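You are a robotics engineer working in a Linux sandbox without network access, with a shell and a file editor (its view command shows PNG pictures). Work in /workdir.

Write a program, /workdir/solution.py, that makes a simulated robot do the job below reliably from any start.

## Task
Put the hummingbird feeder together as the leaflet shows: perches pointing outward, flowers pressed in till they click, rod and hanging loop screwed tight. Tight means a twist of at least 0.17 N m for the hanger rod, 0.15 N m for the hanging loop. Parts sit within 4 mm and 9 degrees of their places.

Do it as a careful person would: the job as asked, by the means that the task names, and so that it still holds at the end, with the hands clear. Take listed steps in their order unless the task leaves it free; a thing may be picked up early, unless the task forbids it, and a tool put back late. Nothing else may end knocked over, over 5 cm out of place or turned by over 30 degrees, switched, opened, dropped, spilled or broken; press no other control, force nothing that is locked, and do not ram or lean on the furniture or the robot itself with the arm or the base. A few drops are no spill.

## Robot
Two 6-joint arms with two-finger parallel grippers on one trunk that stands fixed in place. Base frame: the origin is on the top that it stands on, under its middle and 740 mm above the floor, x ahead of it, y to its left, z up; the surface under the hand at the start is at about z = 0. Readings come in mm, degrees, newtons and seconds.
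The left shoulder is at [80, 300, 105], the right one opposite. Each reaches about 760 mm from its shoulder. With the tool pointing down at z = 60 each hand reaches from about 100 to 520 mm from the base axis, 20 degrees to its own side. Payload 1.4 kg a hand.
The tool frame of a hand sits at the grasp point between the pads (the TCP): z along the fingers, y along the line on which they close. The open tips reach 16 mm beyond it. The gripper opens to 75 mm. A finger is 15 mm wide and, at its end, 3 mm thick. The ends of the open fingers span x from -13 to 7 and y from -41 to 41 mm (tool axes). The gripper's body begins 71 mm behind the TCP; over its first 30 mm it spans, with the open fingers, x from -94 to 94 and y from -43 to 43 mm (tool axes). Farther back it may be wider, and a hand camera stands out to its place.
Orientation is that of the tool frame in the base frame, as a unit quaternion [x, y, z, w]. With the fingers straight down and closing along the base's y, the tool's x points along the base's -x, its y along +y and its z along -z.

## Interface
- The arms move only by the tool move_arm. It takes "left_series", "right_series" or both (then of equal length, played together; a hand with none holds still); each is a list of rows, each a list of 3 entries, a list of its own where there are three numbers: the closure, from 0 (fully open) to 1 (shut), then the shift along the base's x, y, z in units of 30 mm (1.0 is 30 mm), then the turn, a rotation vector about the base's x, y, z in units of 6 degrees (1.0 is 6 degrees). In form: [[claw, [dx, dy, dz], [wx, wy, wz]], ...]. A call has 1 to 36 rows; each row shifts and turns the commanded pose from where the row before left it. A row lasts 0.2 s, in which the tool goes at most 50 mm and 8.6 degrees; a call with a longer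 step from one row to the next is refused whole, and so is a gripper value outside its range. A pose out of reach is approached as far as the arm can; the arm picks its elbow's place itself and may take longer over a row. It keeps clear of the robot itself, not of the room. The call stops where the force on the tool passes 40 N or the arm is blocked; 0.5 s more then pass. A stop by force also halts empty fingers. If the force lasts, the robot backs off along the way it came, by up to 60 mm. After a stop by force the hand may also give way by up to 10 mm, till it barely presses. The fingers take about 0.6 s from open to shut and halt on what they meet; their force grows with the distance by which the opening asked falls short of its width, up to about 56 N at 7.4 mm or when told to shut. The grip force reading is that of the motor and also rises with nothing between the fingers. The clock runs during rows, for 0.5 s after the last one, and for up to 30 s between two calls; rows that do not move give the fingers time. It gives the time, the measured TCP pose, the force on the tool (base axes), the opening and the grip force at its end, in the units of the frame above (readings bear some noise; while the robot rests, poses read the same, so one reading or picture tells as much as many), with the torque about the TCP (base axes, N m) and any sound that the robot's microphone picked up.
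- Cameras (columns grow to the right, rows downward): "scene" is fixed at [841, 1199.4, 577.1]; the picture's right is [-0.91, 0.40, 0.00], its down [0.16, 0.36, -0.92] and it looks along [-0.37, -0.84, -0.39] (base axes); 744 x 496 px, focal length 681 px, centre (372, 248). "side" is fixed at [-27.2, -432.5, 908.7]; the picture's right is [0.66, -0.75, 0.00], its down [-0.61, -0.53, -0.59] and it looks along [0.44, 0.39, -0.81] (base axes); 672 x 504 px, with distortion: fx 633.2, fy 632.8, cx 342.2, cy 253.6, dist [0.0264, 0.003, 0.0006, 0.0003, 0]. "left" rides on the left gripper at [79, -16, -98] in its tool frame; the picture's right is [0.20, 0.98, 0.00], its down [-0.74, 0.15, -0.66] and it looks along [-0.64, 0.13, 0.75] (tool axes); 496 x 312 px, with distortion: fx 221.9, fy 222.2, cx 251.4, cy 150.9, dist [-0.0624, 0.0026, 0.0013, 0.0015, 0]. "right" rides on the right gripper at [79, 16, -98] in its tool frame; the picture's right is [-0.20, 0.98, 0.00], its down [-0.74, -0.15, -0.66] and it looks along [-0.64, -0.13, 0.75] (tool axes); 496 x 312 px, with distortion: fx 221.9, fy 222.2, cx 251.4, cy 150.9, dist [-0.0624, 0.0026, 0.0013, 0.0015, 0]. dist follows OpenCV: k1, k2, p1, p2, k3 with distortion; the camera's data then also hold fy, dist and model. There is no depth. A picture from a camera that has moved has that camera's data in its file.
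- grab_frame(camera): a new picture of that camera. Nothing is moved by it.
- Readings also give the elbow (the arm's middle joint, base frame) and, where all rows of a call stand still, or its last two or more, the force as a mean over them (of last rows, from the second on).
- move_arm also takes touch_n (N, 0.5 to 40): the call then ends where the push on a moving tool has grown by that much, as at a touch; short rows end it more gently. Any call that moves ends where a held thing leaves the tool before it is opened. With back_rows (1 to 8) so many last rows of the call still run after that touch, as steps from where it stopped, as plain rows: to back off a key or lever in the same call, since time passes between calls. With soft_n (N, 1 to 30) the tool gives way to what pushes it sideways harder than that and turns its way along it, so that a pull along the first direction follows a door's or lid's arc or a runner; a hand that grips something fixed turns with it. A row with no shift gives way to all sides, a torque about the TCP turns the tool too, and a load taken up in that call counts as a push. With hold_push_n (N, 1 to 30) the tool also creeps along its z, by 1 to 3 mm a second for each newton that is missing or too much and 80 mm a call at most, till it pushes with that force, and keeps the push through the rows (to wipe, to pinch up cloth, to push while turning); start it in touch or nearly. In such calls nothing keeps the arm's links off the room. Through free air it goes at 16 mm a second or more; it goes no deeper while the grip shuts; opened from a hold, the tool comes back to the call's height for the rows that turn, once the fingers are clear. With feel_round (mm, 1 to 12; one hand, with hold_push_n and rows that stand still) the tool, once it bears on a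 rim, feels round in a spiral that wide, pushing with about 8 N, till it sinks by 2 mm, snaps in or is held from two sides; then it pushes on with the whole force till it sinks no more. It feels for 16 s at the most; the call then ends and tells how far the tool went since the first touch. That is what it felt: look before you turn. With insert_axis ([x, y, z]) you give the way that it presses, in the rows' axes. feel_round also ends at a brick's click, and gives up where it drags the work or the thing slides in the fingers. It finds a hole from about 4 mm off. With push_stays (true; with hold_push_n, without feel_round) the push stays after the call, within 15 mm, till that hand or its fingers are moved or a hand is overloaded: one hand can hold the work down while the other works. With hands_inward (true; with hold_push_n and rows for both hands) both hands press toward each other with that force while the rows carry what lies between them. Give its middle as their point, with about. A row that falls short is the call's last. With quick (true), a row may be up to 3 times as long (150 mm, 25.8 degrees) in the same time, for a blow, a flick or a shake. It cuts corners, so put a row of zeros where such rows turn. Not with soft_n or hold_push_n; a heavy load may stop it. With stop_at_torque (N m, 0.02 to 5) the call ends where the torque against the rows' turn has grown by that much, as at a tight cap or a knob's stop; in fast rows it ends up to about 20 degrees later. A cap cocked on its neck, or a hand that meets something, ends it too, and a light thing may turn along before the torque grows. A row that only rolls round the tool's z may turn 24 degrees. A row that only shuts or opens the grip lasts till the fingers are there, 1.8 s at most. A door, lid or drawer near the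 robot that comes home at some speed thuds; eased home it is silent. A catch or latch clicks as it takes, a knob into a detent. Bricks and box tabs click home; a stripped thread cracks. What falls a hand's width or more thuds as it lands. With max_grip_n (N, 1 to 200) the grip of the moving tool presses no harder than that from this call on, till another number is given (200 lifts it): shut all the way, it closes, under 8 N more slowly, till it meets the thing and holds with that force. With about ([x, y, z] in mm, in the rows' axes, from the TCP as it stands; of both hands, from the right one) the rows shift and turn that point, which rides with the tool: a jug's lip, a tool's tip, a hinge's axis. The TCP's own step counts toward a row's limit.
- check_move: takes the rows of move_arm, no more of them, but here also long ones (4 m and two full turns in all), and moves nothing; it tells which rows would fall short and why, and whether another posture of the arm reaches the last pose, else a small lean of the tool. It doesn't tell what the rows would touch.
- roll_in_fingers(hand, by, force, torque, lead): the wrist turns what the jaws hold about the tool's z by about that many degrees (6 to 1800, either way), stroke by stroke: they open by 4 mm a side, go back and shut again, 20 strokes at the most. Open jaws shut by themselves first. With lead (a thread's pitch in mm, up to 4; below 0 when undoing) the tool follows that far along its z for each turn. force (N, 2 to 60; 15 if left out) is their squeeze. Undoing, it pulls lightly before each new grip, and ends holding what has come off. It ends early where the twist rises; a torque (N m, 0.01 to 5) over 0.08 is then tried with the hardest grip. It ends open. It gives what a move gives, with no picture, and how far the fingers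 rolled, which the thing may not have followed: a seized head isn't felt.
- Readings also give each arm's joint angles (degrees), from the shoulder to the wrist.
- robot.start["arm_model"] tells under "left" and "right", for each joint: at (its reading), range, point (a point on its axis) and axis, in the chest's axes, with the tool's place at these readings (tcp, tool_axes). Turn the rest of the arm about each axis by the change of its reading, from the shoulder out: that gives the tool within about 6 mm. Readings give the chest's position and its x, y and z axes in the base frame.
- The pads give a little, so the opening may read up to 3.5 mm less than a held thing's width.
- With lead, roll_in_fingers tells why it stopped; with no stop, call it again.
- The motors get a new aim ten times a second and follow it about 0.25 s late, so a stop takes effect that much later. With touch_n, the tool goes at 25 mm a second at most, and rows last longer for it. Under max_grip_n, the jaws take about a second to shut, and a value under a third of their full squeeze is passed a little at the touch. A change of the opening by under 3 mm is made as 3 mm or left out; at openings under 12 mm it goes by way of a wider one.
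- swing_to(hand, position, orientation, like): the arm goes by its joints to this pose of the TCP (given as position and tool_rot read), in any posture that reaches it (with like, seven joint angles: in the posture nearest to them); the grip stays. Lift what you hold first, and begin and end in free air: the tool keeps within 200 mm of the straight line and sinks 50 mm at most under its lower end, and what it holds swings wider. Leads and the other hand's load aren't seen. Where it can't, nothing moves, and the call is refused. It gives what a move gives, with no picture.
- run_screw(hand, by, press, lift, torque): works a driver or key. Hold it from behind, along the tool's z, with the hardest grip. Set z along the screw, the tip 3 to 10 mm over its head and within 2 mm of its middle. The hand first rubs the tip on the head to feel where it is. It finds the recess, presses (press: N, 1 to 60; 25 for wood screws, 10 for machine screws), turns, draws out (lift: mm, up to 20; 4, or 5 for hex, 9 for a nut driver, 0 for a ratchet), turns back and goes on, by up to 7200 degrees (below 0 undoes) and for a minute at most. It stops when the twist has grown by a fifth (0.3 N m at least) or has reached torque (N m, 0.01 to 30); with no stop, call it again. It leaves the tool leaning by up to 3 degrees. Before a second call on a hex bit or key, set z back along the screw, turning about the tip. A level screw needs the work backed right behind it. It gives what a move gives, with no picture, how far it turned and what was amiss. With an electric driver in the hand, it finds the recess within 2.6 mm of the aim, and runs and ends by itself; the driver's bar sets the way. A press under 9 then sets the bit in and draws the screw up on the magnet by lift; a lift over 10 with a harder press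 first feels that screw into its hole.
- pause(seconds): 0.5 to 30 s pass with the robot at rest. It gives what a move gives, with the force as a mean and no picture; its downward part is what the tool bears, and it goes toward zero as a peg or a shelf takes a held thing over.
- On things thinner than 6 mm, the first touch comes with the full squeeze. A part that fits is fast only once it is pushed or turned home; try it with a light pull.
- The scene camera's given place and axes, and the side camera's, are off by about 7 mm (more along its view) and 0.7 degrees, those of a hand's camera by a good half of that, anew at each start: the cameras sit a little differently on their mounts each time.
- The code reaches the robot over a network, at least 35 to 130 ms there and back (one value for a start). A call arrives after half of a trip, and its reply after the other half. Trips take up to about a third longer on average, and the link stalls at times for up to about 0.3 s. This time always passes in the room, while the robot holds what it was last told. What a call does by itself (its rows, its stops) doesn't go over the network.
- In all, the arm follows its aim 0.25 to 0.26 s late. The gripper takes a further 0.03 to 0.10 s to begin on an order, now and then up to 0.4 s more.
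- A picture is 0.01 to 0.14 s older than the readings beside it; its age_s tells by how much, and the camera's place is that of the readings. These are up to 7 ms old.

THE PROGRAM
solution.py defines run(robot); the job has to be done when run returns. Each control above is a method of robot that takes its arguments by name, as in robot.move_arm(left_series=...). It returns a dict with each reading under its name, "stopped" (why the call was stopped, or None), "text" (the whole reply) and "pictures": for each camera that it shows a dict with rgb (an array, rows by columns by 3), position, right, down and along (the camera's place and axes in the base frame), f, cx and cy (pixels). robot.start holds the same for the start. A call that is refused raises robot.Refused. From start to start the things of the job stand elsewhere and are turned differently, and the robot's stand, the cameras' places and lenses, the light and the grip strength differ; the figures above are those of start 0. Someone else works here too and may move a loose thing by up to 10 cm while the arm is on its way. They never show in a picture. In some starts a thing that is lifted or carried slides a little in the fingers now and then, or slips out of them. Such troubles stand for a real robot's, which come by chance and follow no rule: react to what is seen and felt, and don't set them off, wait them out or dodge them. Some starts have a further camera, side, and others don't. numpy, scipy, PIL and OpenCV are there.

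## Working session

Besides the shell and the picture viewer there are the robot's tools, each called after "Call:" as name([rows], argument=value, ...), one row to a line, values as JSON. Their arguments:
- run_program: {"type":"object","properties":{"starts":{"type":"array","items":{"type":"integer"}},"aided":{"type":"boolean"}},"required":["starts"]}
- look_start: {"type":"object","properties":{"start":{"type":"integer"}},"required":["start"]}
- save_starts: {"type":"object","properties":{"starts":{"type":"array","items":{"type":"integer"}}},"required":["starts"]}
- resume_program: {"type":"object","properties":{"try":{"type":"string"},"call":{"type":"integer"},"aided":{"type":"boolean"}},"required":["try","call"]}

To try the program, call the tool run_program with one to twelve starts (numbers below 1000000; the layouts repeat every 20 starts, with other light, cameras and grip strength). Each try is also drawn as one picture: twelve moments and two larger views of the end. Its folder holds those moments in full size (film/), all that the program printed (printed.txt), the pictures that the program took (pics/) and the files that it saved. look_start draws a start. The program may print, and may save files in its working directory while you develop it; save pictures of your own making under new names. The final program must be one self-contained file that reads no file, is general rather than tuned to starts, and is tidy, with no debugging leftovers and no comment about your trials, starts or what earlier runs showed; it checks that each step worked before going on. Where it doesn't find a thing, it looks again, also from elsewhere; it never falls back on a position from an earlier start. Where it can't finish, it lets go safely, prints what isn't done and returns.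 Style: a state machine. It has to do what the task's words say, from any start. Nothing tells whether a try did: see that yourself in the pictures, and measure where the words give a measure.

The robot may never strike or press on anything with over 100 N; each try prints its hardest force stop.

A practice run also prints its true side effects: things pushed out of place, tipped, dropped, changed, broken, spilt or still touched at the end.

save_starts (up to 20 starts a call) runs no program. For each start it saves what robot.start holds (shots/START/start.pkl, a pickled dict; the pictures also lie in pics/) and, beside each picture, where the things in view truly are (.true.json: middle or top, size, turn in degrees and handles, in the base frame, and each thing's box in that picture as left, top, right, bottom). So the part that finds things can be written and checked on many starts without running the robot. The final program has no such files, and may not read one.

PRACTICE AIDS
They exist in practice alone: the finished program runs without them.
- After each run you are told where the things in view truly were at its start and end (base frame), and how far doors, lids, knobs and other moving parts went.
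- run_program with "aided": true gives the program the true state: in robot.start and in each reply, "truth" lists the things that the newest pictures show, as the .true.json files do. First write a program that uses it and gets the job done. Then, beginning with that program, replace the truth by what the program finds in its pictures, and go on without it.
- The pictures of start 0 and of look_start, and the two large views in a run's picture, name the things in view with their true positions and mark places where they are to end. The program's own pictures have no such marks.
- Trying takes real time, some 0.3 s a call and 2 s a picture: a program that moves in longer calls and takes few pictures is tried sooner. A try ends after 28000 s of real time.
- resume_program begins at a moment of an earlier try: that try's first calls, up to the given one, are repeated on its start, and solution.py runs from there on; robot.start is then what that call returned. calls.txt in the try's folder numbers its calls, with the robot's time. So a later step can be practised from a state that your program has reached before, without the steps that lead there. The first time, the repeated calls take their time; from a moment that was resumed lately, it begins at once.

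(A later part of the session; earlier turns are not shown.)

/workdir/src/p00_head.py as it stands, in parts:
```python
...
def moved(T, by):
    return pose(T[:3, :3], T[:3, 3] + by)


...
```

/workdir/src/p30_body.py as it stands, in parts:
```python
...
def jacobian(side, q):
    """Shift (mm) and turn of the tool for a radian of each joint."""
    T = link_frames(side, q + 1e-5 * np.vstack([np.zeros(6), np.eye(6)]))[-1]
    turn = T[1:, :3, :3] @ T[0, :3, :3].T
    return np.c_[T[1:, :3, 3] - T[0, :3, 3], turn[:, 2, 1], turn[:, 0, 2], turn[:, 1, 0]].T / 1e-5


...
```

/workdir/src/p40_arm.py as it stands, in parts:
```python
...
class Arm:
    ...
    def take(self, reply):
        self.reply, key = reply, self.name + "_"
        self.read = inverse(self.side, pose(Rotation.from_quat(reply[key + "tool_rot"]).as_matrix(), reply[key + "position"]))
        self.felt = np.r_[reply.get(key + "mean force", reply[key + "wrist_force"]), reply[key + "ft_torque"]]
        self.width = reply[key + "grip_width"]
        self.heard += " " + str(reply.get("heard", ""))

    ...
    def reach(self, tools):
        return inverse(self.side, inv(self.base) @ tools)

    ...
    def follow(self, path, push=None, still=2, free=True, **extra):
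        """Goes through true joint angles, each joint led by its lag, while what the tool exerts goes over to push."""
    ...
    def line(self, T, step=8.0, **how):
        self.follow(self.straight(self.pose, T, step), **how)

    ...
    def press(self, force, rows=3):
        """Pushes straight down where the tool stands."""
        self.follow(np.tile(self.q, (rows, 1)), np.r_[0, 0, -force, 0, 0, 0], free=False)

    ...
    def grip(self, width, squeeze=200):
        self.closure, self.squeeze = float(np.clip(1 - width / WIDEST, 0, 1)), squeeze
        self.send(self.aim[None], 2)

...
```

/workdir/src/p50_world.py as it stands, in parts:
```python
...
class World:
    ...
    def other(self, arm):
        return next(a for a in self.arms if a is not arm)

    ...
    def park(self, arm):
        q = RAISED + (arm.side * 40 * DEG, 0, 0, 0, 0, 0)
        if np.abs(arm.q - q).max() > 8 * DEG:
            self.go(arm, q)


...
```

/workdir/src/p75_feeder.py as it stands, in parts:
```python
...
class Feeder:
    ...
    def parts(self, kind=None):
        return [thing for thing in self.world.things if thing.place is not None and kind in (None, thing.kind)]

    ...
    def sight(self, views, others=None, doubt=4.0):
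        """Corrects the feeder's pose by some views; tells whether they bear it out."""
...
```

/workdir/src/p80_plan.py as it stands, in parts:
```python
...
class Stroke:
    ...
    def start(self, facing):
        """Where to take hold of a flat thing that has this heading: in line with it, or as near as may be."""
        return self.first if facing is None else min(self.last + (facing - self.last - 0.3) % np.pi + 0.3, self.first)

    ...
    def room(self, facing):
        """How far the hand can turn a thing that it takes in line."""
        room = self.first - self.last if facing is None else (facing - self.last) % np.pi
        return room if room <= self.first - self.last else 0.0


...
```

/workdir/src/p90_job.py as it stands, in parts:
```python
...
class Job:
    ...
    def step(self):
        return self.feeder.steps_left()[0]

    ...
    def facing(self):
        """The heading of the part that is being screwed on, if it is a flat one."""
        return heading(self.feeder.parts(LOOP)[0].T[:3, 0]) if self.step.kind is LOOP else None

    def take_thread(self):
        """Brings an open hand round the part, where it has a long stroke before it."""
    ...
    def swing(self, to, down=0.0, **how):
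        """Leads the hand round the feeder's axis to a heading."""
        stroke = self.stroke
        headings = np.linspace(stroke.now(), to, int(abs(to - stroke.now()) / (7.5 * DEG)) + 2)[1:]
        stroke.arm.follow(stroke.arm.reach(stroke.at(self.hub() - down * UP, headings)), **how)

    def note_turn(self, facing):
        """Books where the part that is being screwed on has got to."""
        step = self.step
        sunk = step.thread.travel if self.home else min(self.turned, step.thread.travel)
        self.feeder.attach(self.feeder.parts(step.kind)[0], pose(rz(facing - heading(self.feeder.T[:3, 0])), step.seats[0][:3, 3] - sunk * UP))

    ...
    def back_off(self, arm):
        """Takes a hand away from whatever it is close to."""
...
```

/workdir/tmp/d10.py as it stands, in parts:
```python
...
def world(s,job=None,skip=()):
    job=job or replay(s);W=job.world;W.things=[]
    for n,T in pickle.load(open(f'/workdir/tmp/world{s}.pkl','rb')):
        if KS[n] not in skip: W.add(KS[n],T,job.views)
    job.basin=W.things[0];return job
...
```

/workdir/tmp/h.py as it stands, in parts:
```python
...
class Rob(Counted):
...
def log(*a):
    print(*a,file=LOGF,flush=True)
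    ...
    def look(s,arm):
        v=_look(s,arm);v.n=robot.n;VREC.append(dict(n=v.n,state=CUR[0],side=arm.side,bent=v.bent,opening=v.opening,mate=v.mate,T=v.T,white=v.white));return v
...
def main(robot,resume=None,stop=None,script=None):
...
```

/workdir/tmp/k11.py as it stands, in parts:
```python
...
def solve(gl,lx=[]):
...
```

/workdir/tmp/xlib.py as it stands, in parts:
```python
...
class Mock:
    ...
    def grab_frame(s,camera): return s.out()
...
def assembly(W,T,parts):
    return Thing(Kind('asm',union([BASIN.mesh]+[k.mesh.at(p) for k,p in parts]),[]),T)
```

Call:
resume_program(try="036_start6", call=894, aided=true)

```text
start 6: the program ran to its end; ended at 2277 s after 132 calls; force stops 0; side effects: none; picture: runs/038_start6/film.png
truly, at the start (base frame, mm): feeder basin middle [300.0, -100.0, 34.0], turned -179.0 degrees; feeder cover middle [298.0, -327.0, 10.0], turned 166.0 degrees; bird perch middle [161.0, 143.0, 6.0], turned -176.0 degrees; bird perch middle [290.0, 375.0, 6.0], turned 138.0 degrees; bird perch middle [488.0, 157.0, 6.0], turned 40.0 degrees; bird perch middle [286.0, 261.0, 6.0], turned 100.0 degrees; ant moat middle [502.0, -250.0, 10.0], turned 60.0 degrees; feeding flower middle [485.0, 4.0, 11.0], turned 46.0 degrees; feeding flower middle [401.0, 48.0, 11.0], turned -66.0 degrees; feeding flower middle [497.0, 304.0, 11.0], turned -63.0 degrees; feeding flower middle [310.0, 87.0, 11.0], turned -53.0 degrees; hanger rod middle [470.0, -310.0, 66.0], turned -90.0 degrees; hanging loop middle [546.0, -397.0, 8.0], turned -120.0 degrees; leaflet middle [658.0, 2.0, 133.0], turned -89.0 degrees
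truly, at the end (base frame, mm): feeder basin middle [235.0, -28.0, 34.0], turned -168.0 degrees; feeder cover middle [234.0, -27.0, 44.0], turned -167.0 degrees; bird perch middle [256.0, -126.0, 24.0], turned -78.0 degrees; bird perch middle [137.0, -48.0, 24.0], turned -168.0 degrees; bird perch middle [214.0, 71.0, 24.0], turned 102.0 degrees; bird perch middle [333.0, -7.0, 24.0], turned 12.0 degrees; ant moat middle [235.0, -28.0, 139.0], turned 43.0 degrees; feeding flower middle [245.0, -76.0, 40.0], turned 13.0 degrees; feeding flower middle [186.0, -38.0, 40.0], turned -86.0 degrees; feeding flower middle [283.0, -16.0, 40.0], turned 27.0 degrees; feeding flower middle [224.0, 22.0, 40.0], turned -60.0 degrees; hanger rod middle [235.0, -28.0, 107.0], turned -65.0 degrees; hanging loop middle [234.0, -27.0, 174.0], turned 159.0 degrees
moat 1 is on
loop 1 is on
loop is tight, at about 0.24 N m
the feeder is together
```

```bash
cd /workdir && cat runs/038_start6/log.txt | grep -v "^    fit" | cut -c1-150
```

```text
begin call 894 t 0
enter call 894 t 0
   hover miss [-0.1  0.6] n 899  h 36.2
   rel [ 0.2 -0.6 35.7] [ 0.9 -0.8  1.5] miss [0.8 0. ]
   nod to 153.5 at 161.1 F [-2.2 -4.   3.8]  h 32.6
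   rel [ 0.6  0.1 32.9] [-0.2 -0.3  2.5] miss [0.8 0.3]
   line err [ 0.1 -0.9 -1.7] F [-1.2 -2.1 -2.7]  h 41.1
enter call 903 t 2002
   hover miss [0.5 0.1] n 908  h 35.6
   rel [-1.2 -1.7 35.5] [-0.  -0.8  3.1] miss [-0.6 -1.1]
   nod to 153.7 at 160.8 F [-2.6 -3.1  3.1]  h 32.0
   rel [-0.8 -0.7 32.1] [ 0.2 -0.2  4.7] miss [-0.7 -0.7]
   line err [ 0.1  0.4 -5.5] F [-0.9 -1.5 -2.3]  h 36.6
enter call 912 t 2017
   hover miss [ 0.4 -0. ] n 913  h 33.4
   rel [-1.1 -2.2 33.9] [ 0.2 -0.3  0.7] miss [-0.7 -2. ]
   hover miss [0.4 0.2] n 916  h 35.8
   rel [-0.1  0.4 34.5] [ 1.5 -0.8 -1.7] miss [0.4 0.8]
   hover miss [-0.2  0.2] n 918  h 36.1
   rel [-2.2 -1.5 36.5] [ 1.  -0.1 -0.7] miss [-1.5 -0.8]
   nod to 153.8 at 154.1 F [-0.5 -1.2 -0.3]  h 25.3
push_home call 920 t 2029
   line err [-0.2 -0.1  1. ] F [1.1 1.8 1.6]  h 1.0
   press 3 F [-0.1 -0.3  2.6]  h 1.1
   press 0 F [-0.1 -0.8 -0.8] 
   grip 73 -> 73.7 g 0.1
   line err [1.5 0.2 0.3] F [-1.4 -2.2 -2.4] 
check_part call 925 t 2041
  truth [237.0, -30.0, 139.0] 64.0 0 mine [237.3 -30.7 138.9]
choose_part call 926 t 2041
  plan loop [ 544. -396.    9.] [ 0.15  0.97 -0.18] right mount w 19.7 cost 5.2 tilts 40 60 to [237. -31. 153.]
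approach call 926 t 2041
   grip 75 -> 73.7 g 0.0
grasp call 929 t 2047
   grip 32 -> 31.7 g 0.0
   line err [-1.1 -2.6 -0.1] F [-0.2 -0.3  1.3] 
   line err [-1.3 -2.6 -0.1] F [-0.2 -0.3  1.4] 
   grip 0 -> 18.8 g 35.2
   line err [-5.3 -1.2 -7.5] F [-0.2 -0.2 -2.4] 
line_up call 936 t 2058
   rel [-2.2 -0.1 24.1] [ 0.2 -0.4  0.3] miss [5.8 2.7]
enter call 938 t 2066
   hover miss [ 0.2 -0.5] n 942  h 13.2
   rel [ 1.7 -0.5 11.9] [0.4 1.5 0. ] miss [-0.8 -0.1]
   nod to 154.8 at 155.7 F [-2.3 -0.6  0.6]  h 2.0
push_home call 944 t 2077
   line err [-0.1 -0.1 -0.2] F [-0.4 -1.2  1.4]  h -0.2
   press 3 F [-1.  -1.5  2. ]  h 0.3
   press 0 F [-1.4 -0.4 -0.8] 
   grip 44 -> 43.9 g 0.1
   line err [ 1.3  1.  -0.6] F [ 0.1  0.3 -1.4] 
check_part call 949 t 2086
  truth [237.0, -30.0, 177.0] -149.0 0 mine [237.  -29.7 177.9]
take_thread call 956 t 2099
   grip 46 -> 46.9 g 0.1
   line err [0.  0.5 0.6] F [-0.6  0.2  1.2] 
screw call 960 t 2110
   grip 0 -> 5.1 g 12.7
   swing to -10 at -10 F [ 0.  -2.8 -2.2] Mz 0.06 z 193.5
   grip 46 -> 46.2 g 0.1
   swing to 120 at 120 F [-2.2 -0.5 -1.4] Mz -0.06 z 194.9
  truth [237.0, -30.0, 177.0] 169.0 0 mine [237.6 -29.4 177.2]
screw call 965 t 2122
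   grip 0 -> 5.3 g 12.1
   swing to -10 at -10 F [ 1.1 -2.8 -2.3] Mz 0.05 z 195.8
   grip 46 -> 45.2 g 0.1
   swing to 120 at 120 F [-2.5 -0.8 -2. ] Mz -0.03 z 195.3
  truth [238.0, -30.0, 176.0] -10.0 0 mine [237.4 -29.2 176.6]
screw call 970 t 2140
   grip 0 -> 5.3 g 10.7
   swing to -10 at -10 F [ 0.7 -3.5 -1.5] Mz 0.00 z 196.3
   grip 46 -> 45.2 g 0.0
   swing to 120 at 120 F [-2.1 -0.8 -2. ] Mz -0.05 z 195.2
  truth [237.0, -30.0, 176.0] 170.0 0 mine [237.4 -28.5 176.1]
screw call 975 t 2158
   grip 0 -> 5.3 g 12.8
   swing to -10 at -10 F [ 0.2 -3.3 -0.7] Mz 0.06 z 196.3
   grip 46 -> 45.2 g 0.0
   swing to 120 at 120 F [-2.2 -1.1 -2. ] Mz -0.02 z 194.6
  truth [238.0, -30.0, 175.0] -10.0 0 mine [237.6 -29.3 176.3]
screw call 980 t 2174
   grip 0 -> 5.3 g 11.4
   swing to -10 at -10 F [ 1.1 -3.  -1.8] Mz 0.06 z 196.2
   grip 46 -> 45.2 g 0.1
   swing to 120 at 120 F [-2.  -0.8 -1.8] Mz -0.01 z 195.0
  truth [237.0, -30.0, 175.0] 169.0 0 mine [237.5 -29.1 175.4]
screw call 985 t 2192
   grip 0 -> 5.3 g 10.9
   swing to -10 at -10 F [ 0.9 -3.  -2. ] Mz 0.05 z 196.3
   grip 46 -> 45.2 g 0.0
   swing to 120 at 120 F [-2.6 -1.  -2. ] Mz -0.03 z 194.2
  truth [238.0, -30.0, 174.0] -10.0 0 mine [237.8 -29.4 174.9]
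screw call 990 t 2209
   grip 0 -> 5.1 g 13.0
  STOP stopped in row 16 (right hand): the torque grew by the amount asked; the commanded pose is now the measured one
   grip 46 -> 45.2 g 0.1
  truth [237.0, -30.0, 174.0] -168.0 0 mine [237.1 -31.2 175.4]
take_thread call 994 t 2220
   grip 46 -> 45.2 g 0.0
   line err [ 2.5 -1.3  1.6] F [-0.7  0.3  1.7] 
tighten call 998 t 2226
   swing to 22 at 22 F [0.5 2.4 0.6] Mz -0.07 z 198.6
   swing to 14 at 15 F [-0.5 -1.6 -2.1] Mz 0.03 z 196.4
   grip 0 -> 4.8 g 52.2
   swing to 11 at 13 F [ 0.4 -1.5  7.2] Mz 0.16 z 197.2
   swing to 8 at 10 F [-0.4 -1.7  7.1] Mz 0.18 z 197.1
   swing to 5 at 7 F [ 0.7 -1.9  7.9] Mz 0.21 z 197.1
   swing to 2 at 4 F [ 0.2 -2.1  7.6] Mz 0.22 z 197.2
   swing to -1 at 1 F [ 0.4 -2.2  7. ] Mz 0.22 z 197.1
   swing to -4 at -2 F [ 0.7 -1.9  7.4] Mz 0.27 z 197.1
   swing to -7 at -5 F [ 1.4 -2.2  7.9] Mz 0.29 z 196.9
   swing to -10 at -8 F [ 0.4 -2.5  7. ] Mz 0.27 z 196.7
   swing to -13 at -11 F [ 0.6 -2.2  7. ] Mz 0.32 z 196.7
   swing to -16 at -14 F [ 0.4 -2.9  7.2] Mz 0.29 z 196.6
   swing to -19 at -16 F [-0.4 -4.1  8.4] Mz 0.32 z 196.7
   swing to -22 at -19 F [-3.6 -7.1  8.9] Mz 0.14 z 196.6
   swing to -25 at -22 F [-2.9 -9.5  9.3] Mz 0.09 z 198.7
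   swing to -28 at -24 F [-3.2 -8.6 10.2] Mz 0.03 z 200.6
   press 0 F [-2.2 -3.1 -0. ] 
   grip 46 -> 45.8 g 0.6
  truth [234.0, -27.0, 174.0] 159.0 0 mine [237.6 -30.  174.7]
inspect call 1018 t 2253
end call 1026 t 2277
```

View /workdir/runs/038_start6/film.png

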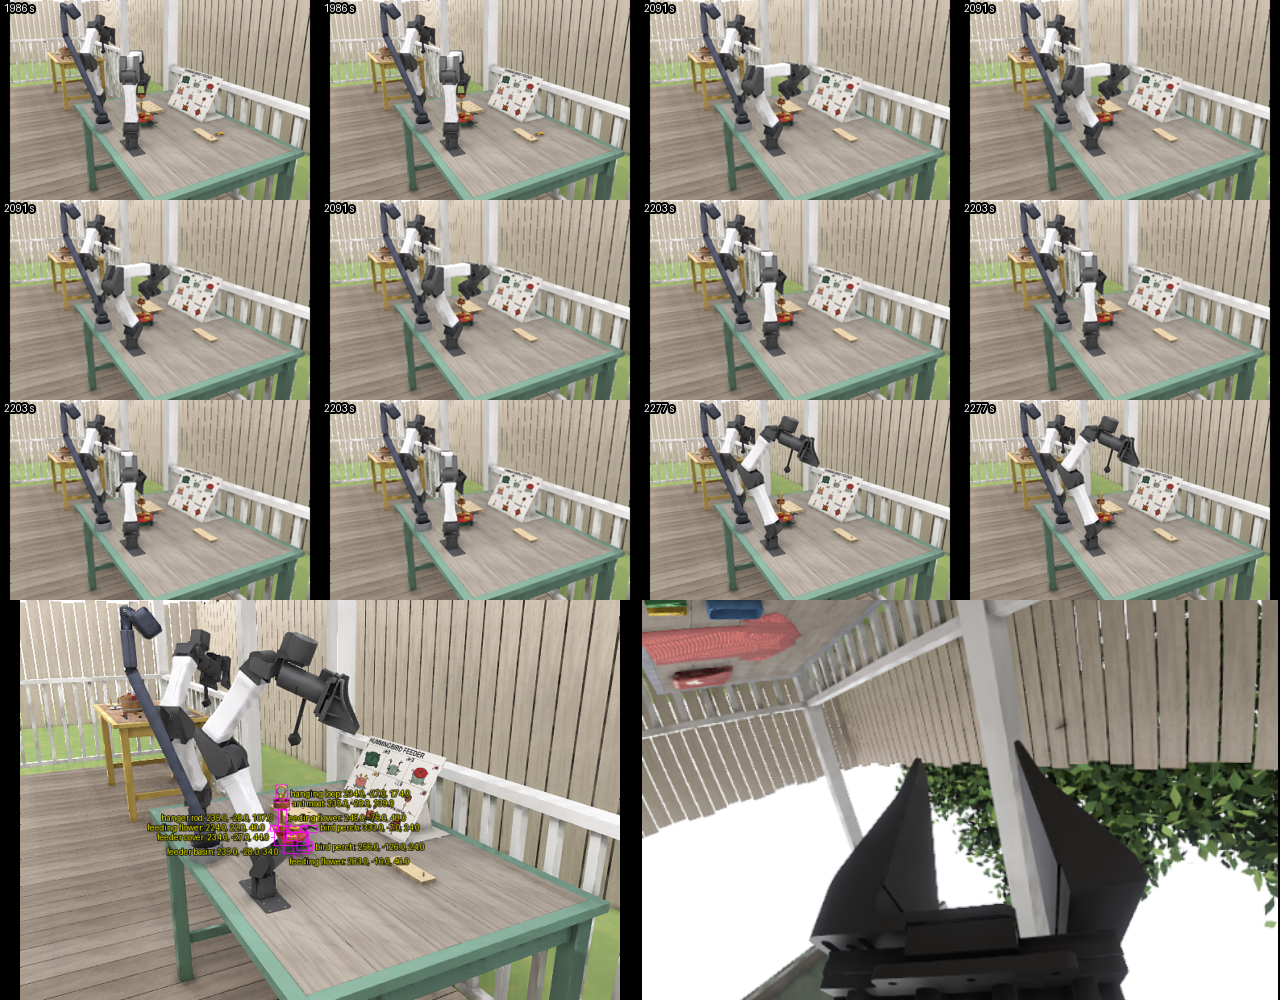

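```bash
cd /workdir
cat > tmp/x_twist.py <<'E'
from h import *
import h
def yaw(robot,name): return [t['yaw'] for t in robot.truth if name in t['name']]
def probe(job,robot,heads,push):
    arm=job.stroke.arm
    for a in heads:
        h.CUR[0]='x';Job.swing.__closure__
        st=job.stroke;hs=np.linspace(st.now(),a,int(abs(a-st.now())/(7.5*DEG))+2)[1:]
        arm.follow(arm.reach(st.at(job.hub(),hs)),push=np.r_[0,0,-push,0,0,0],free=False)
        M=[arm.felt[5]]
        for _ in range(3): arm.take(robot.pause(seconds=.5));M.append(arm.felt[5])
        robot.grab_frame(camera=arm.name)
        spring=np.linalg.solve(jacobian(arm.side,arm.read).T*[1e-3,1e-3,1e-3,1,1,1],STIFFNESS*(arm.aim-arm.read))
        log('P %.0f at %.1f'%(a/DEG,st.now()/DEG),np.round(M,2),'mean %.3f'%np.mean(M),'spring %.3f'%-spring[5],'F',arm.felt[:3].round(1),'rod',yaw(robot,'rod'),'loop',yaw(robot,'loop'),'basin',yaw(robot,'basin'))
def script(job,robot):
    W=job.world;R=job.move.arm;L=W.other(R)
    R.line(moved(R.pose,30*UP));W.park(R)
    rod=job.feeder.parts(ROD)[0];rod.tight=False
    ps=dev.plan_strokes;dev.plan_strokes=lambda *a:[s for s in ps(*a) if s.arm is L]
    job.take_thread();st=job.stroke;log('stroke',st.first/DEG,st.last/DEG)
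    job.swing(st.last+5*DEG);L.grip(0);probe(job,robot,st.last+np.r_[8,11,14,20,30,45]*DEG,0)
    probe(job,robot,st.last+np.arange(42,-1,-3)*DEG,0)
    L.grip(40);job.swing(st.first);job.swing(st.first-6*DEG);L.grip(0)
    probe(job,robot,st.first-np.arange(6,34,3)*DEG,9)
    L.press(0);L.grip(40);job.back_off(L);rod.tight=True;dev.plan_strokes=ps
    state=job.line_up
    while state.__name__!='tighten': state=state()
    st=job.stroke;arm=st.arm;log('stroke',st.first/DEG,st.last/DEG,job.facing()/DEG,robot.n)
    for k in ps(W,job.hub(),3,46): log(k.arm.name,k.first/DEG,k.last/DEG,np.arccos(-k.tool[2,2])/DEG,k.room(job.facing())/DEG)
    s0=min(st.start(job.facing()),st.first);arm.grip(0)
    probe(job,robot,np.arange(s0,st.last,-3*DEG)[:22],14)
    arm.press(0);arm.grip(46)
E
cat > solution.py <<'E'
import sys;sys.path.insert(0,'/workdir/tmp')
import h,x_twist
def run(robot): h.main(robot,resume=('036',894,'enter'),script=x_twist.script)
E
```

```text
(no output)
```

Call:
resume_program(try="036_start6", call=894, aided=true)

```text
start 6: the program ran to its end; ended at 2478 s after 326 calls; force stops 0; side effects: none; picture: runs/039_start6/film.png
truly, at the start (base frame, mm): feeder basin middle [300.0, -100.0, 34.0], turned -179.0 degrees; feeder cover middle [298.0, -327.0, 10.0], turned 166.0 degrees; bird perch middle [161.0, 143.0, 6.0], turned -176.0 degrees; bird perch middle [290.0, 375.0, 6.0], turned 138.0 degrees; bird perch middle [488.0, 157.0, 6.0], turned 40.0 degrees; bird perch middle [286.0, 261.0, 6.0], turned 100.0 degrees; ant moat middle [502.0, -250.0, 10.0], turned 60.0 degrees; feeding flower middle [485.0, 4.0, 11.0], turned 46.0 degrees; feeding flower middle [401.0, 48.0, 11.0], turned -66.0 degrees; feeding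 flower middle [497.0, 304.0, 11.0], turned -63.0 degrees; feeding flower middle [310.0, 87.0, 11.0], turned -53.0 degrees; hanger rod middle [470.0, -310.0, 66.0], turned -90.0 degrees; hanging loop middle [546.0, -397.0, 8.0], turned -120.0 degrees; leaflet middle [658.0, 2.0, 133.0], turned -89.0 degrees
truly, at the end (base frame, mm): feeder basin middle [247.0, -22.0, 34.0], turned -164.0 degrees; feeder cover middle [247.0, -21.0, 44.0], turned -163.0 degrees; bird perch middle [276.0, -118.0, 24.0], turned -74.0 degrees; bird perch middle [151.0, -50.0, 24.0], turned -164.0 degrees; bird perch middle [219.0, 75.0, 24.0], turned 106.0 degrees; bird perch middle [344.0, 7.0, 24.0], turned 16.0 degrees; ant moat middle [248.0, -22.0, 139.0], turned 41.0 degrees; feeding flower middle [262.0, -69.0, 40.0], turned 18.0 degrees; feeding flower middle [199.0, -36.0, 40.0], turned -105.0 degrees; feeding flower middle [295.0, -7.0, 40.0], turned 32.0 degrees; feeding flower middle [232.0, 26.0, 40.0], turned -55.0 degrees; hanger rod middle [247.0, -22.0, 107.0], turned -60.0 degrees; hanging loop middle [247.0, -22.0, 174.0], turned 174.0 degrees; leaflet middle [658.0, 2.0, 133.0], turned -89.0 degrees
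moat 1 is on
loop 1 is on
```

```bash
cd /workdir && grep -E "^P |stroke|^left|^right|Error|Trace|STOP|heard|TROU|^enter|^screw" runs/039_start6/log.txt | cut -c1-170
```

```text
stroke 25.0 -144.99999999999997
P -137 at -137.9 [-0.2  -0.09 -0.06 -0.09] mean -0.110 spring -4.229 F [ 1.5 -2.5  0.6] rod [-45.0] loop [-120.0] basin [-164.0]
P -134 at -134.5 [-0.23 -0.1  -0.11 -0.08] mean -0.130 spring -2.822 F [ 1.6 -2.1  0.4] rod [-41.0] loop [-120.0] basin [-161.0]
P -131 at -131.5 [-0.16 -0.11 -0.11 -0.09] mean -0.117 spring -3.195 F [ 2.  -0.9  1. ] rod [-40.0] loop [-120.0] basin [-160.0]
P -125 at -125.6 [-0.2  -0.09 -0.13 -0.09] mean -0.128 spring -4.152 F [2.5 0.5 1. ] rod [-36.0] loop [-120.0] basin [-158.0]
P -115 at -115.5 [-0.08 -0.06 -0.05 -0.02] mean -0.052 spring -2.903 F [ 2.3 -0.2  0.9] rod [-26.0] loop [-120.0] basin [-158.0]
P -100 at -100.3 [-0.06 -0.04 -0.04 -0.06] mean -0.050 spring -2.068 F [ 1.9 -0.3  1.7] rod [-11.0] loop [-120.0] basin [-158.0]
P -103 at -102.9 [0.05 0.04 0.08 0.07] mean 0.060 spring 1.321 F [-2.4  1.4  0.4] rod [-14.0] loop [-120.0] basin [-158.0]
P -106 at -105.9 [0.06 0.06 0.06 0.1 ] mean 0.070 spring 1.250 F [-2.7  1.3 -0. ] rod [-17.0] loop [-120.0] basin [-158.0]
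P -109 at -108.8 [0.07 0.07 0.07 0.07] mean 0.070 spring 1.553 F [-2.7  1.9  0.4] rod [-20.0] loop [-120.0] basin [-158.0]
P -112 at -111.9 [0.05 0.05 0.05 0.03] mean 0.045 spring 1.444 F [-2.8  2.   0. ] rod [-23.0] loop [-120.0] basin [-158.0]
P -115 at -115.0 [0.06 0.06 0.05 0.07] mean 0.060 spring 1.440 F [-2.8  1.9  0.1] rod [-26.0] loop [-120.0] basin [-158.0]
P -118 at -117.9 [0.11 0.11 0.1  0.08] mean 0.100 spring 1.278 F [-2.9  1.5  0.1] rod [-29.0] loop [-120.0] basin [-158.0]
P -121 at -120.8 [0.3  0.14 0.13 0.13] mean 0.175 spring 1.323 F [-3.5  1.2 -0.2] rod [-32.0] loop [-120.0] basin [-159.0]
P -124 at -123.7 [0.34 0.16 0.14 0.14] mean 0.195 spring 1.062 F [-3.4  1.6 -0.2] rod [-35.0] loop [-120.0] basin [-159.0]
P -127 at -126.7 [0.21 0.13 0.14 0.12] mean 0.150 spring 1.401 F [-2.5  1.1  0.1] rod [-36.0] loop [-120.0] basin [-160.0]
P -130 at -129.7 [0.23 0.12 0.1  0.14] mean 0.147 spring 0.963 F [-2.8  2.   0.4] rod [-37.0] loop [-120.0] basin [-160.0]
P -133 at -132.7 [0.17 0.13 0.11 0.07] mean 0.120 spring 0.779 F [-3.   2.5  0.1] rod [-38.0] loop [-120.0] basin [-162.0]
P -136 at -135.7 [0.17 0.06 0.03 0.11] mean 0.092 spring 0.922 F [-2.2  2.2  0.2] rod [-38.0] loop [-120.0] basin [-162.0]
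P -139 at -138.5 [0.15 0.09 0.1  0.09] mean 0.107 spring 1.250 F [-1.8  1.9  0.1] rod [-39.0] loop [-120.0] basin [-162.0]
P -142 at -141.5 [0.15 0.13 0.09 0.08] mean 0.113 spring 1.577 F [-2.3  2.4 -0.1] rod [-40.0] loop [-120.0] basin [-163.0]
P -145 at -144.3 [0.22 0.17 0.13 0.1 ] mean 0.155 spring 1.665 F [-2.1  2.4  0. ] rod [-42.0] loop [-120.0] basin [-164.0]
P 19 at 18.3 [ 0.03  0.   -0.02 -0.03] mean -0.005 spring -1.793 F [-4.1  2.1  8.9] rod [-43.0] loop [-120.0] basin [-164.0]
P 16 at 15.3 [0.03 0.05 0.04 0.03] mean 0.037 spring 1.588 F [-4.2 -3.6  9.5] rod [-43.0] loop [-120.0] basin [-164.0]
P 13 at 12.1 [0.03 0.02 0.07 0.03] mean 0.038 spring 0.858 F [-4.  -3.1  9.8] rod [-43.0] loop [-120.0] basin [-164.0]
P 10 at 8.9 [0.06 0.06 0.04 0.05] mean 0.053 spring 0.478 F [-4.1 -2.8  9.4] rod [-43.0] loop [-120.0] basin [-164.0]
P 7 at 5.9 [ 0.02 -0.01  0.02  0.03] mean 0.015 spring 1.764 F [-4.3 -2.5  9.4] rod [-43.0] loop [-120.0] basin [-164.0]
P 4 at 2.8 [0.05 0.02 0.06 0.02] mean 0.037 spring 0.987 F [-4.3 -2.8  9.4] rod [-43.0] loop [-120.0] basin [-164.0]
P 1 at -0.3 [0.   0.04 0.05 0.05] mean 0.035 spring 1.336 F [-4.4 -2.5  9.7] rod [-43.0] loop [-120.0] basin [-164.0]
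P -2 at -3.5 [0.   0.   0.01 0.02] mean 0.007 spring 1.590 F [-3.9 -3.1  7.4] rod [-43.0] loop [-120.0] basin [-164.0]
P -5 at -6.7 [0.02 0.02 0.   0.01] mean 0.013 spring 1.515 F [-3.3 -3.   7.2] rod [-43.0] loop [-120.0] basin [-164.0]
P -8 at -9.4 [0.03 0.04 0.05 0.05] mean 0.043 spring 1.452 F [-3.6 -3.2  6.4] rod [-43.0] loop [-120.0] basin [-164.0]
enter call 1067 t 2199
enter call 1075 t 2212
enter call 1081 t 2221
enter call 1103 t 2264
screw call 1124 t 2305
screw call 1129 t 2318
screw call 1134 t 2336
screw call 1139 t 2353
screw call 1144 t 2369
screw call 1149 t 2386
screw call 1154 t 2403
  STOP stopped in row 15 (right hand): the torque grew by the amount asked; the commanded pose is now the measured one
stroke 119.99999999999999 -10.000000000000014 20.2599285662978 1162
left 180.0 175.0 21.999999999999996 0.0
left 65.0 60.00000000000001 21.999999999999996 0.0
left 65.0 55.0 29.99999999999999 0.0
left -175.0 -185.0 29.99999999999999 0.0
left 70.0 49.99999999999999 40.00000000000001 0.0
left -170.0 -185.00000000000003 40.00000000000001 0.0
left 70.0 49.99999999999999 50.0 0.0
left -170.0 -185.00000000000003 50.0 0.0
left -14.999999999999998 -99.99999999999999 19.999999999999993 0.0
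left 0.0 -119.99999999999999 29.99999999999999 0.0
left 5.0 -125.00000000000001 40.00000000000001 0.0
left 10.0 -125.00000000000001 50.0 0.0
right 180.0 180.0 17.000000000000007 0.0
right -70.0 -70.0 17.000000000000007 0.0
right 180.0 175.0 21.999999999999996 0.0
right -65.0 -70.0 21.999999999999996 0.0
right -59.99999999999999 -70.0 29.99999999999999 0.0
right -175.0 -190.0 29.99999999999999 0.0
right -55.0 -75.0 40.00000000000001 0.0
right -175.0 -195.0 40.00000000000001 0.0
right -55.0 -75.0 50.0 0.0
right -175.0 -195.0 50.0 0.0
right 105.0 5.000000000000007 19.999999999999993 15.259928566297793
right 115.0 -4.999999999999995 29.99999999999999 25.259928566297795
right 119.99999999999999 -10.000000000000014 40.00000000000001 30.259928566297813
right 119.99999999999999 -10.000000000000014 50.0 30.259928566297813
P 20 at 22.3 [-0.02 -0.03  0.01 -0.02] mean -0.015 spring 1.986 F [-0.  -0.8 11.4] rod [-48.0] loop [-158.0] basin [-163.0]
P 17 at 19.7 [0.16 0.12 0.1  0.1 ] mean 0.120 spring 1.899 F [ 0.7 -1.6 12.1] rod [-49.0] loop [-160.0] basin [-163.0]
P 14 at 16.9 [0.2  0.12 0.1  0.14] mean 0.140 spring 2.518 F [ 1.  -1.1 12.2] rod [-50.0] loop [-163.0] basin [-163.0]
P 11 at 14.2 [0.21 0.15 0.16 0.11] mean 0.158 spring 2.992 F [ 0.8 -1.5 12.2] rod [-51.0] loop [-166.0] basin [-163.0]
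P 8 at 10.9 [0.22 0.14 0.12 0.14] mean 0.155 spring 2.755 F [ 0.8 -1.7 12.6] rod [-53.0] loop [-169.0] basin [-163.0]
P 5 at 7.8 [0.25 0.18 0.13 0.16] mean 0.180 spring 2.927 F [ 1.5 -1.  13.1] rod [-54.0] loop [-172.0] basin [-163.0]
P 2 at 5.0 [0.27 0.2  0.14 0.12] mean 0.183 spring 3.100 F [ 1.1 -1.1 12.7] rod [-55.0] loop [-175.0] basin [-163.0]
P -1 at 2.0 [0.27 0.19 0.17 0.1 ] mean 0.182 spring 3.788 F [ 0.8 -1.6 12.8] rod [-57.0] loop [-178.0] basin [-164.0]
P -4 at -1.0 [0.3  0.19 0.13 0.13] mean 0.188 spring 3.709 F [ 1.1 -2.  12.7] rod [-58.0] loop [179.0] basin [-164.0]
P -7 at -3.7 [0.34 0.19 0.14 0.17] mean 0.210 spring 4.581 F [ 1.2 -1.9 12.8] rod [-59.0] loop [176.0] basin [-164.0]
P -10 at -7.0 [0.36 0.24 0.2  0.13] mean 0.233 spring 4.422 F [ 0.8 -2.  12.9] rod [-60.0] loop [173.0] basin [-164.0]
```

```bash
cd /workdir && sed -n '1,/^enter/p' runs/039_start6/log.txt | grep -v "^P" | cut -c1-150; sed -n '/^enter/,/^screw/p' runs/039_start6/log.txt | grep -E "enter|rel|nod|line_up" | cut -c1-120; ls runs/039_start6/pics | head -70 | grep png | tr '\n' ' '
```

```text
   line err [ 0.3 -0.5 -1.7] F [-1.8 -1.5 -2.7] 
take_thread call 896 t 1993
   grip 40 -> 39.5 g 0.0
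    fit asm v[899] s 0.61 seen 2020 d [-0.9  2.  -0.   0.1  0.3 -0.2]
   line err [-0.7 -0.8 -2.1] F [-0.5 -3.6  0.3] 
stroke 25.0 -144.99999999999997
   swing to -140 at -140 F [-2.6  1.6 -0.4] Mz 0.03 z 69.6
   grip 0 -> 23.0 g 51.5
   grip 40 -> 39.7 g 0.1
   swing to 25 at 25 F [-0.   3.6 -0.9] Mz -0.02 z 69.8
   swing to 19 at 19 F [ 0.5 -3.3  0.3] Mz 0.03 z 68.5
   grip 0 -> 0.0 g 39.5
   press 0 F [-2.   1.2 -0.5] 
   grip 40 -> 20.1 g 5.9
line_up call 1064 t 2186
    fit asm v[1067] s 0.81 seen 879 d [10.   6.3  0.3 -0.2 -0.2  0.8]
    fit moat v[1067] s 0.93 seen 257 d [ 0.2  0.2 -0.2 -0.4 -0.2  3.2]
   rel [-9.6 -3.9 48. ] [-0.3 -0.1  2.5] miss [-7.1 -1.5]
enter call 1067 t 2199
enter call 1067 t 2199
   rel [-0.9 -0.6 35.4] [ 0.4 -0.8  1. ] miss [-0.3 -0.1]
   nod to 154.1 at 160.6 F [-2.2 -3.7  3.3]  h 31.5
   rel [-1.  -0.5 31.8] [-0.4 -0.3  0.8] miss [-0.9 -0.5]
enter call 1075 t 2212
   rel [-0.9 -1.  35.7] [0.5 0.1 2.4] miss [-0.3 -0.4]
   nod to 154.5 at 161.6 F [-2.2 -3.4  3.1]  h 32.0
   rel [-0.2  0.1 32.8] [-0.2  0.1  3.4] miss [0.1 0.2]
enter call 1081 t 2221
   rel [-1.  -1.  35.9] [0.6 0.2 1.9] miss [-0.4 -0.5]
   nod to 154.2 at 154.1 F [-1.7 -2.4  1.1]  h 24.9
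line_up call 1101 t 2256
   rel [-0.8  0.3 23.9] [-0.   0.5 -0.6] miss [4.6 1.6]
enter call 1103 t 2264
   rel [ 0.1  1.  11.8] [ 0.2  1.5 -0.4] miss [ 1.3 -0.6]
   rel [ 0.6 -0.3 12.3] [ 0.3  1.  -0.3] miss [0.3 0.3]
   nod to 154.6 at 155.5 F [-2.5 -2.   1. ]  h 2.2
1001_left.png 1006_left.png 1011_left.png 1016_left.png 1021_left.png 1026_left.png 1031_left.png 1036_left.png 1041_left.png 1047_left.png 1052_left.png 1057_left.png 1062_left.png 1067_left.png 1072_left.png 1081_left.png 1086_left.png 1091_left.png 1096_left.png 1101_left.png 1106_left.png 1111_left.png 1116_left.png 1121_left.png 1126_left.png 1132_right.png 1138_right.png 1140_right.png 1144_right.png 1146_right.png 1150_right.png 1157_right.png 1160_right.png 1163_right.png 1167_right.png 
```

```bash
cd /workdir && cat > tmp/x_twist.py <<'E'
from h import *
import h
def yaw(robot,name): return [t['yaw'] for t in robot.truth if name in t['name']][0]
def state(job,robot):
    v=job.world.look(job.stroke.arm);job.feeder.sight([v],doubt=2)
    r,l,b=yaw(robot,'rod'),yaw(robot,'loop'),yaw(robot,'basin')
    return 'rod-basin %.0f loop-rod %.0f basin %.0f %s'%((r-b)%360,(l-r)%360,b,[t['centre'] for t in robot.truth if 'basin' in t['name']])
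def draw(job,robot,to,limit,push,rate=2.):
    st=job.stroke;arm=st.arm;a0=st.now();arm.grip(0);arm.press(push)
    hs=np.linspace(a0,to,int(abs(to-a0)/(rate*DEG))+2)[1:];stop=False
    try: arm.follow(arm.reach(st.at(job.hub(),hs)),free=False,still=0,stop_at_torque=limit)
    except Trouble as e: stop=True
    M=arm.felt.copy();a1=st.now();w=arm.width;arm.press(0);arm.grip(job.step.thread.opening)
    log('P lim %.2f push %d from %.0f to %.0f (end %.0f)'%(limit,push,a0/DEG,a1/DEG,to/DEG),stop,'Mz %.2f'%M[5],M[:3].round(1),'w',w,state(job,robot))
    return stop
def script(job,robot):
    W=job.world;R=job.move.arm;L=W.other(R)
    R.line(moved(R.pose,30*UP));W.park(R)
    rod=job.feeder.parts(ROD)[0];rod.tight=False
    ps=dev.plan_strokes;dev.plan_strokes=lambda *a:[s for s in ps(*a) if s.arm is L and (s.tool@(1,0,0,0))[2]>0]
    job.take_thread();st=job.stroke;log('stroke',st.first/DEG,st.last/DEG,st.tool[:3,:3])
    job.swing(st.last+5*DEG);log(state(job,robot));draw(job,robot,st.last+40*DEG,2,10,4)
    for lim in (.12,.2,.25,.3,.35):
        job.swing(st.first);draw(job,robot,st.last,lim,10)
    job.back_off(L);rod.tight=True;dev.plan_strokes=ps
    s=job.line_up
    while s.__name__!='tighten': s=s()
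    log(state(job,robot));loop=job.feeder.parts(LOOP)[0]
    for lim,push in ((.2,10),(.25,10),(.3,10),(.35,14),(.4,14),(.5,20),(.6,20),(.7,25),(.8,25),(.9,25),(1,25),(1.2,25)):
        job.note_turn(yaw(robot,'loop')*DEG)
        if job.stroke.room(job.facing())<25*DEG: job.back_off(job.stroke.arm);job.take_thread()
        st=job.stroke;job.swing(st.start(job.facing()))
        draw(job,robot,max(st.last,st.now()-35*DEG),lim,push)
        if 'crack' in st.arm.heard: break
E
```

```text
(no output)
```

Call:
resume_program(try="036_start6", call=894, aided=true)

```text
start 6: the program ran to its end; ended at 2082 s after 52 calls; force stops 0; side effects: none; picture: runs/040_start6/film.png
truly, at the start (base frame, mm): feeder basin middle [300.0, -100.0, 34.0], turned -179.0 degrees; feeder cover middle [298.0, -327.0, 10.0], turned 166.0 degrees; bird perch middle [161.0, 143.0, 6.0], turned -176.0 degrees; bird perch middle [290.0, 375.0, 6.0], turned 138.0 degrees; bird perch middle [488.0, 157.0, 6.0], turned 40.0 degrees; bird perch middle [286.0, 261.0, 6.0], turned 100.0 degrees; ant moat middle [502.0, -250.0, 10.0], turned 60.0 degrees; feeding flower middle [485.0, 4.0, 11.0], turned 46.0 degrees; feeding flower middle [401.0, 48.0, 11.0], turned -66.0 degrees; feeding flower middle [497.0, 304.0, 11.0], turned -63.0 degrees; feeding flower middle [310.0, 87.0, 11.0], turned -53.0 degrees; hanger rod middle [470.0, -310.0, 66.0], turned -90.0 degrees; hanging loop middle [546.0, -397.0, 8.0], turned -120.0 degrees; leaflet middle [658.0, 2.0, 133.0], turned -89.0 degrees
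truly, at the end (base frame, mm): feeder basin middle [239.0, -30.0, 34.0], turned -164.0 degrees; feeder cover middle [238.0, -30.0, 44.0], turned -163.0 degrees; bird perch middle [267.0, -126.0, 24.0], turned -74.0 degrees; bird perch middle [142.0, -58.0, 24.0], turned -164.0 degrees; bird perch middle [211.0, 67.0, 24.0], turned 106.0 degrees; bird perch middle [335.0, -2.0, 24.0], turned 16.0 degrees; ant moat middle [198.0, -428.0, 10.0], turned -14.0 degrees; feeding flower middle [253.0, -77.0, 40.0], turned 17.0 degrees; feeding flower middle [190.0, -44.0, 40.0], turned -82.0 degrees; feeding flower middle [286.0, -15.0, 40.0], turned 32.0 degrees; feeding flower middle [223.0, 18.0, 40.0], turned -55.0 degrees; hanger rod middle [239.0, -30.0, 107.0], turned -46.0 degrees; hanging loop middle [546.0, -397.0, 8.0], turned -120.0 degrees
y(arm, goal if goal.ndim == 1 else arm.reach(goal), arm.balls()))
    ~~~~~~~~~~^^^^^^^^^^^^^^^^^^^^^^^^^^^^^^^^^^^^^^^^^^^^^^^^^^^^^^^^^^^^^^^^^^^^^^^^^
  File "/workdir/src/p40_arm.py", line 158, in travel
    self.follow(np.array(path))
    ~~~~~~~~~~~^^^^^^^^^^^^^^^^
  File "/workdir/src/p40_arm.py", line 133, in follow
    self.send(np.array(aims), still, **extra)
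    ~~~~~~~~~^^^^^^^^^^^^^^^^^^^^^^^^^^^^^^^^
  File "/workdir/src/p40_arm.py", line 117, in send
    raise Trouble(f"the {self.name} arm was stopped: {reply['stopped'] or short[0]}")
dev.Trouble: the right arm was stopped: stopped in row 4 (right hand): the held thing left the tool; the commanded pose is now the measured one
```

```bash
cd /workdir && grep -E -A2 "^stroke" runs/040_start6/log.txt;grep -E "^P |^rod|Error|Trace|heard|TROU|^enter|^screw|^take" runs/040_start6/log.txt | cut -c1-190; tail -5 runs/040_start6/log.txt
```

```text
stroke 59.99999999999999 4.999999999999995 [[-0.96  0.   -0.29]
 [ 0.    1.    0.  ]
 [ 0.29  0.   -0.96]]
take_thread call 896 t 1993
rod-basin 117 loop-rod 287 basin -164 [[238.0, -30.0, 34.0]]
P lim 2.00 push 10 from 10 to 44 (end 45) False Mz -0.08 [ 0.  -1.4 10.5] w 23.0 rod-basin 150 loop-rod 254 basin -164 [[238.0, -30.0, 34.0]]
P lim 0.12 push 10 from 60 to 41 (end 5) True Mz -0.03 [0.8 0.6 1.6] w 23.0 rod-basin 130 loop-rod 274 basin -164 [[238.0, -30.0, 34.0]]
P lim 0.20 push 10 from 61 to 55 (end 5) True Mz 0.06 [0.2 0.9 0.3] w 23.0 rod-basin 124 loop-rod 280 basin -164 [[238.0, -30.0, 34.0]]
P lim 0.25 push 10 from 61 to 55 (end 5) True Mz 0.05 [-0.9  1.1  0. ] w 22.6 rod-basin 118 loop-rod 286 basin -164 [[238.0, -30.0, 34.0]]
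P lim 0.30 push 10 from 60 to 56 (end 5) True Mz 0.01 [0.2 0.  1.4] w 22.6 rod-basin 118 loop-rod 286 basin -164 [[238.0, -30.0, 34.0]]
P lim 0.35 push 10 from 61 to 56 (end 5) True Mz 0.07 [-0.1  0.4  1.6] w 22.6 rod-basin 118 loop-rod 286 basin -164 [[239.0, -30.0, 34.0]]
  heard thud
  TROUBLE the right arm was stopped: stopped in row 4 (right hand): the held thing left the tool; the commanded pose is now the measured one
Traceback (most recent call last):
  File "/workdir/src/p40_arm.py", line 117, in send
    raise Trouble(f"the {self.name} arm was stopped: {reply['stopped'] or short[0]}")
dev.Trouble: the right arm was stopped: stopped in row 4 (right hand): the held thing left the tool; the commanded pose is now the measured one

end call 946 t 2082
```

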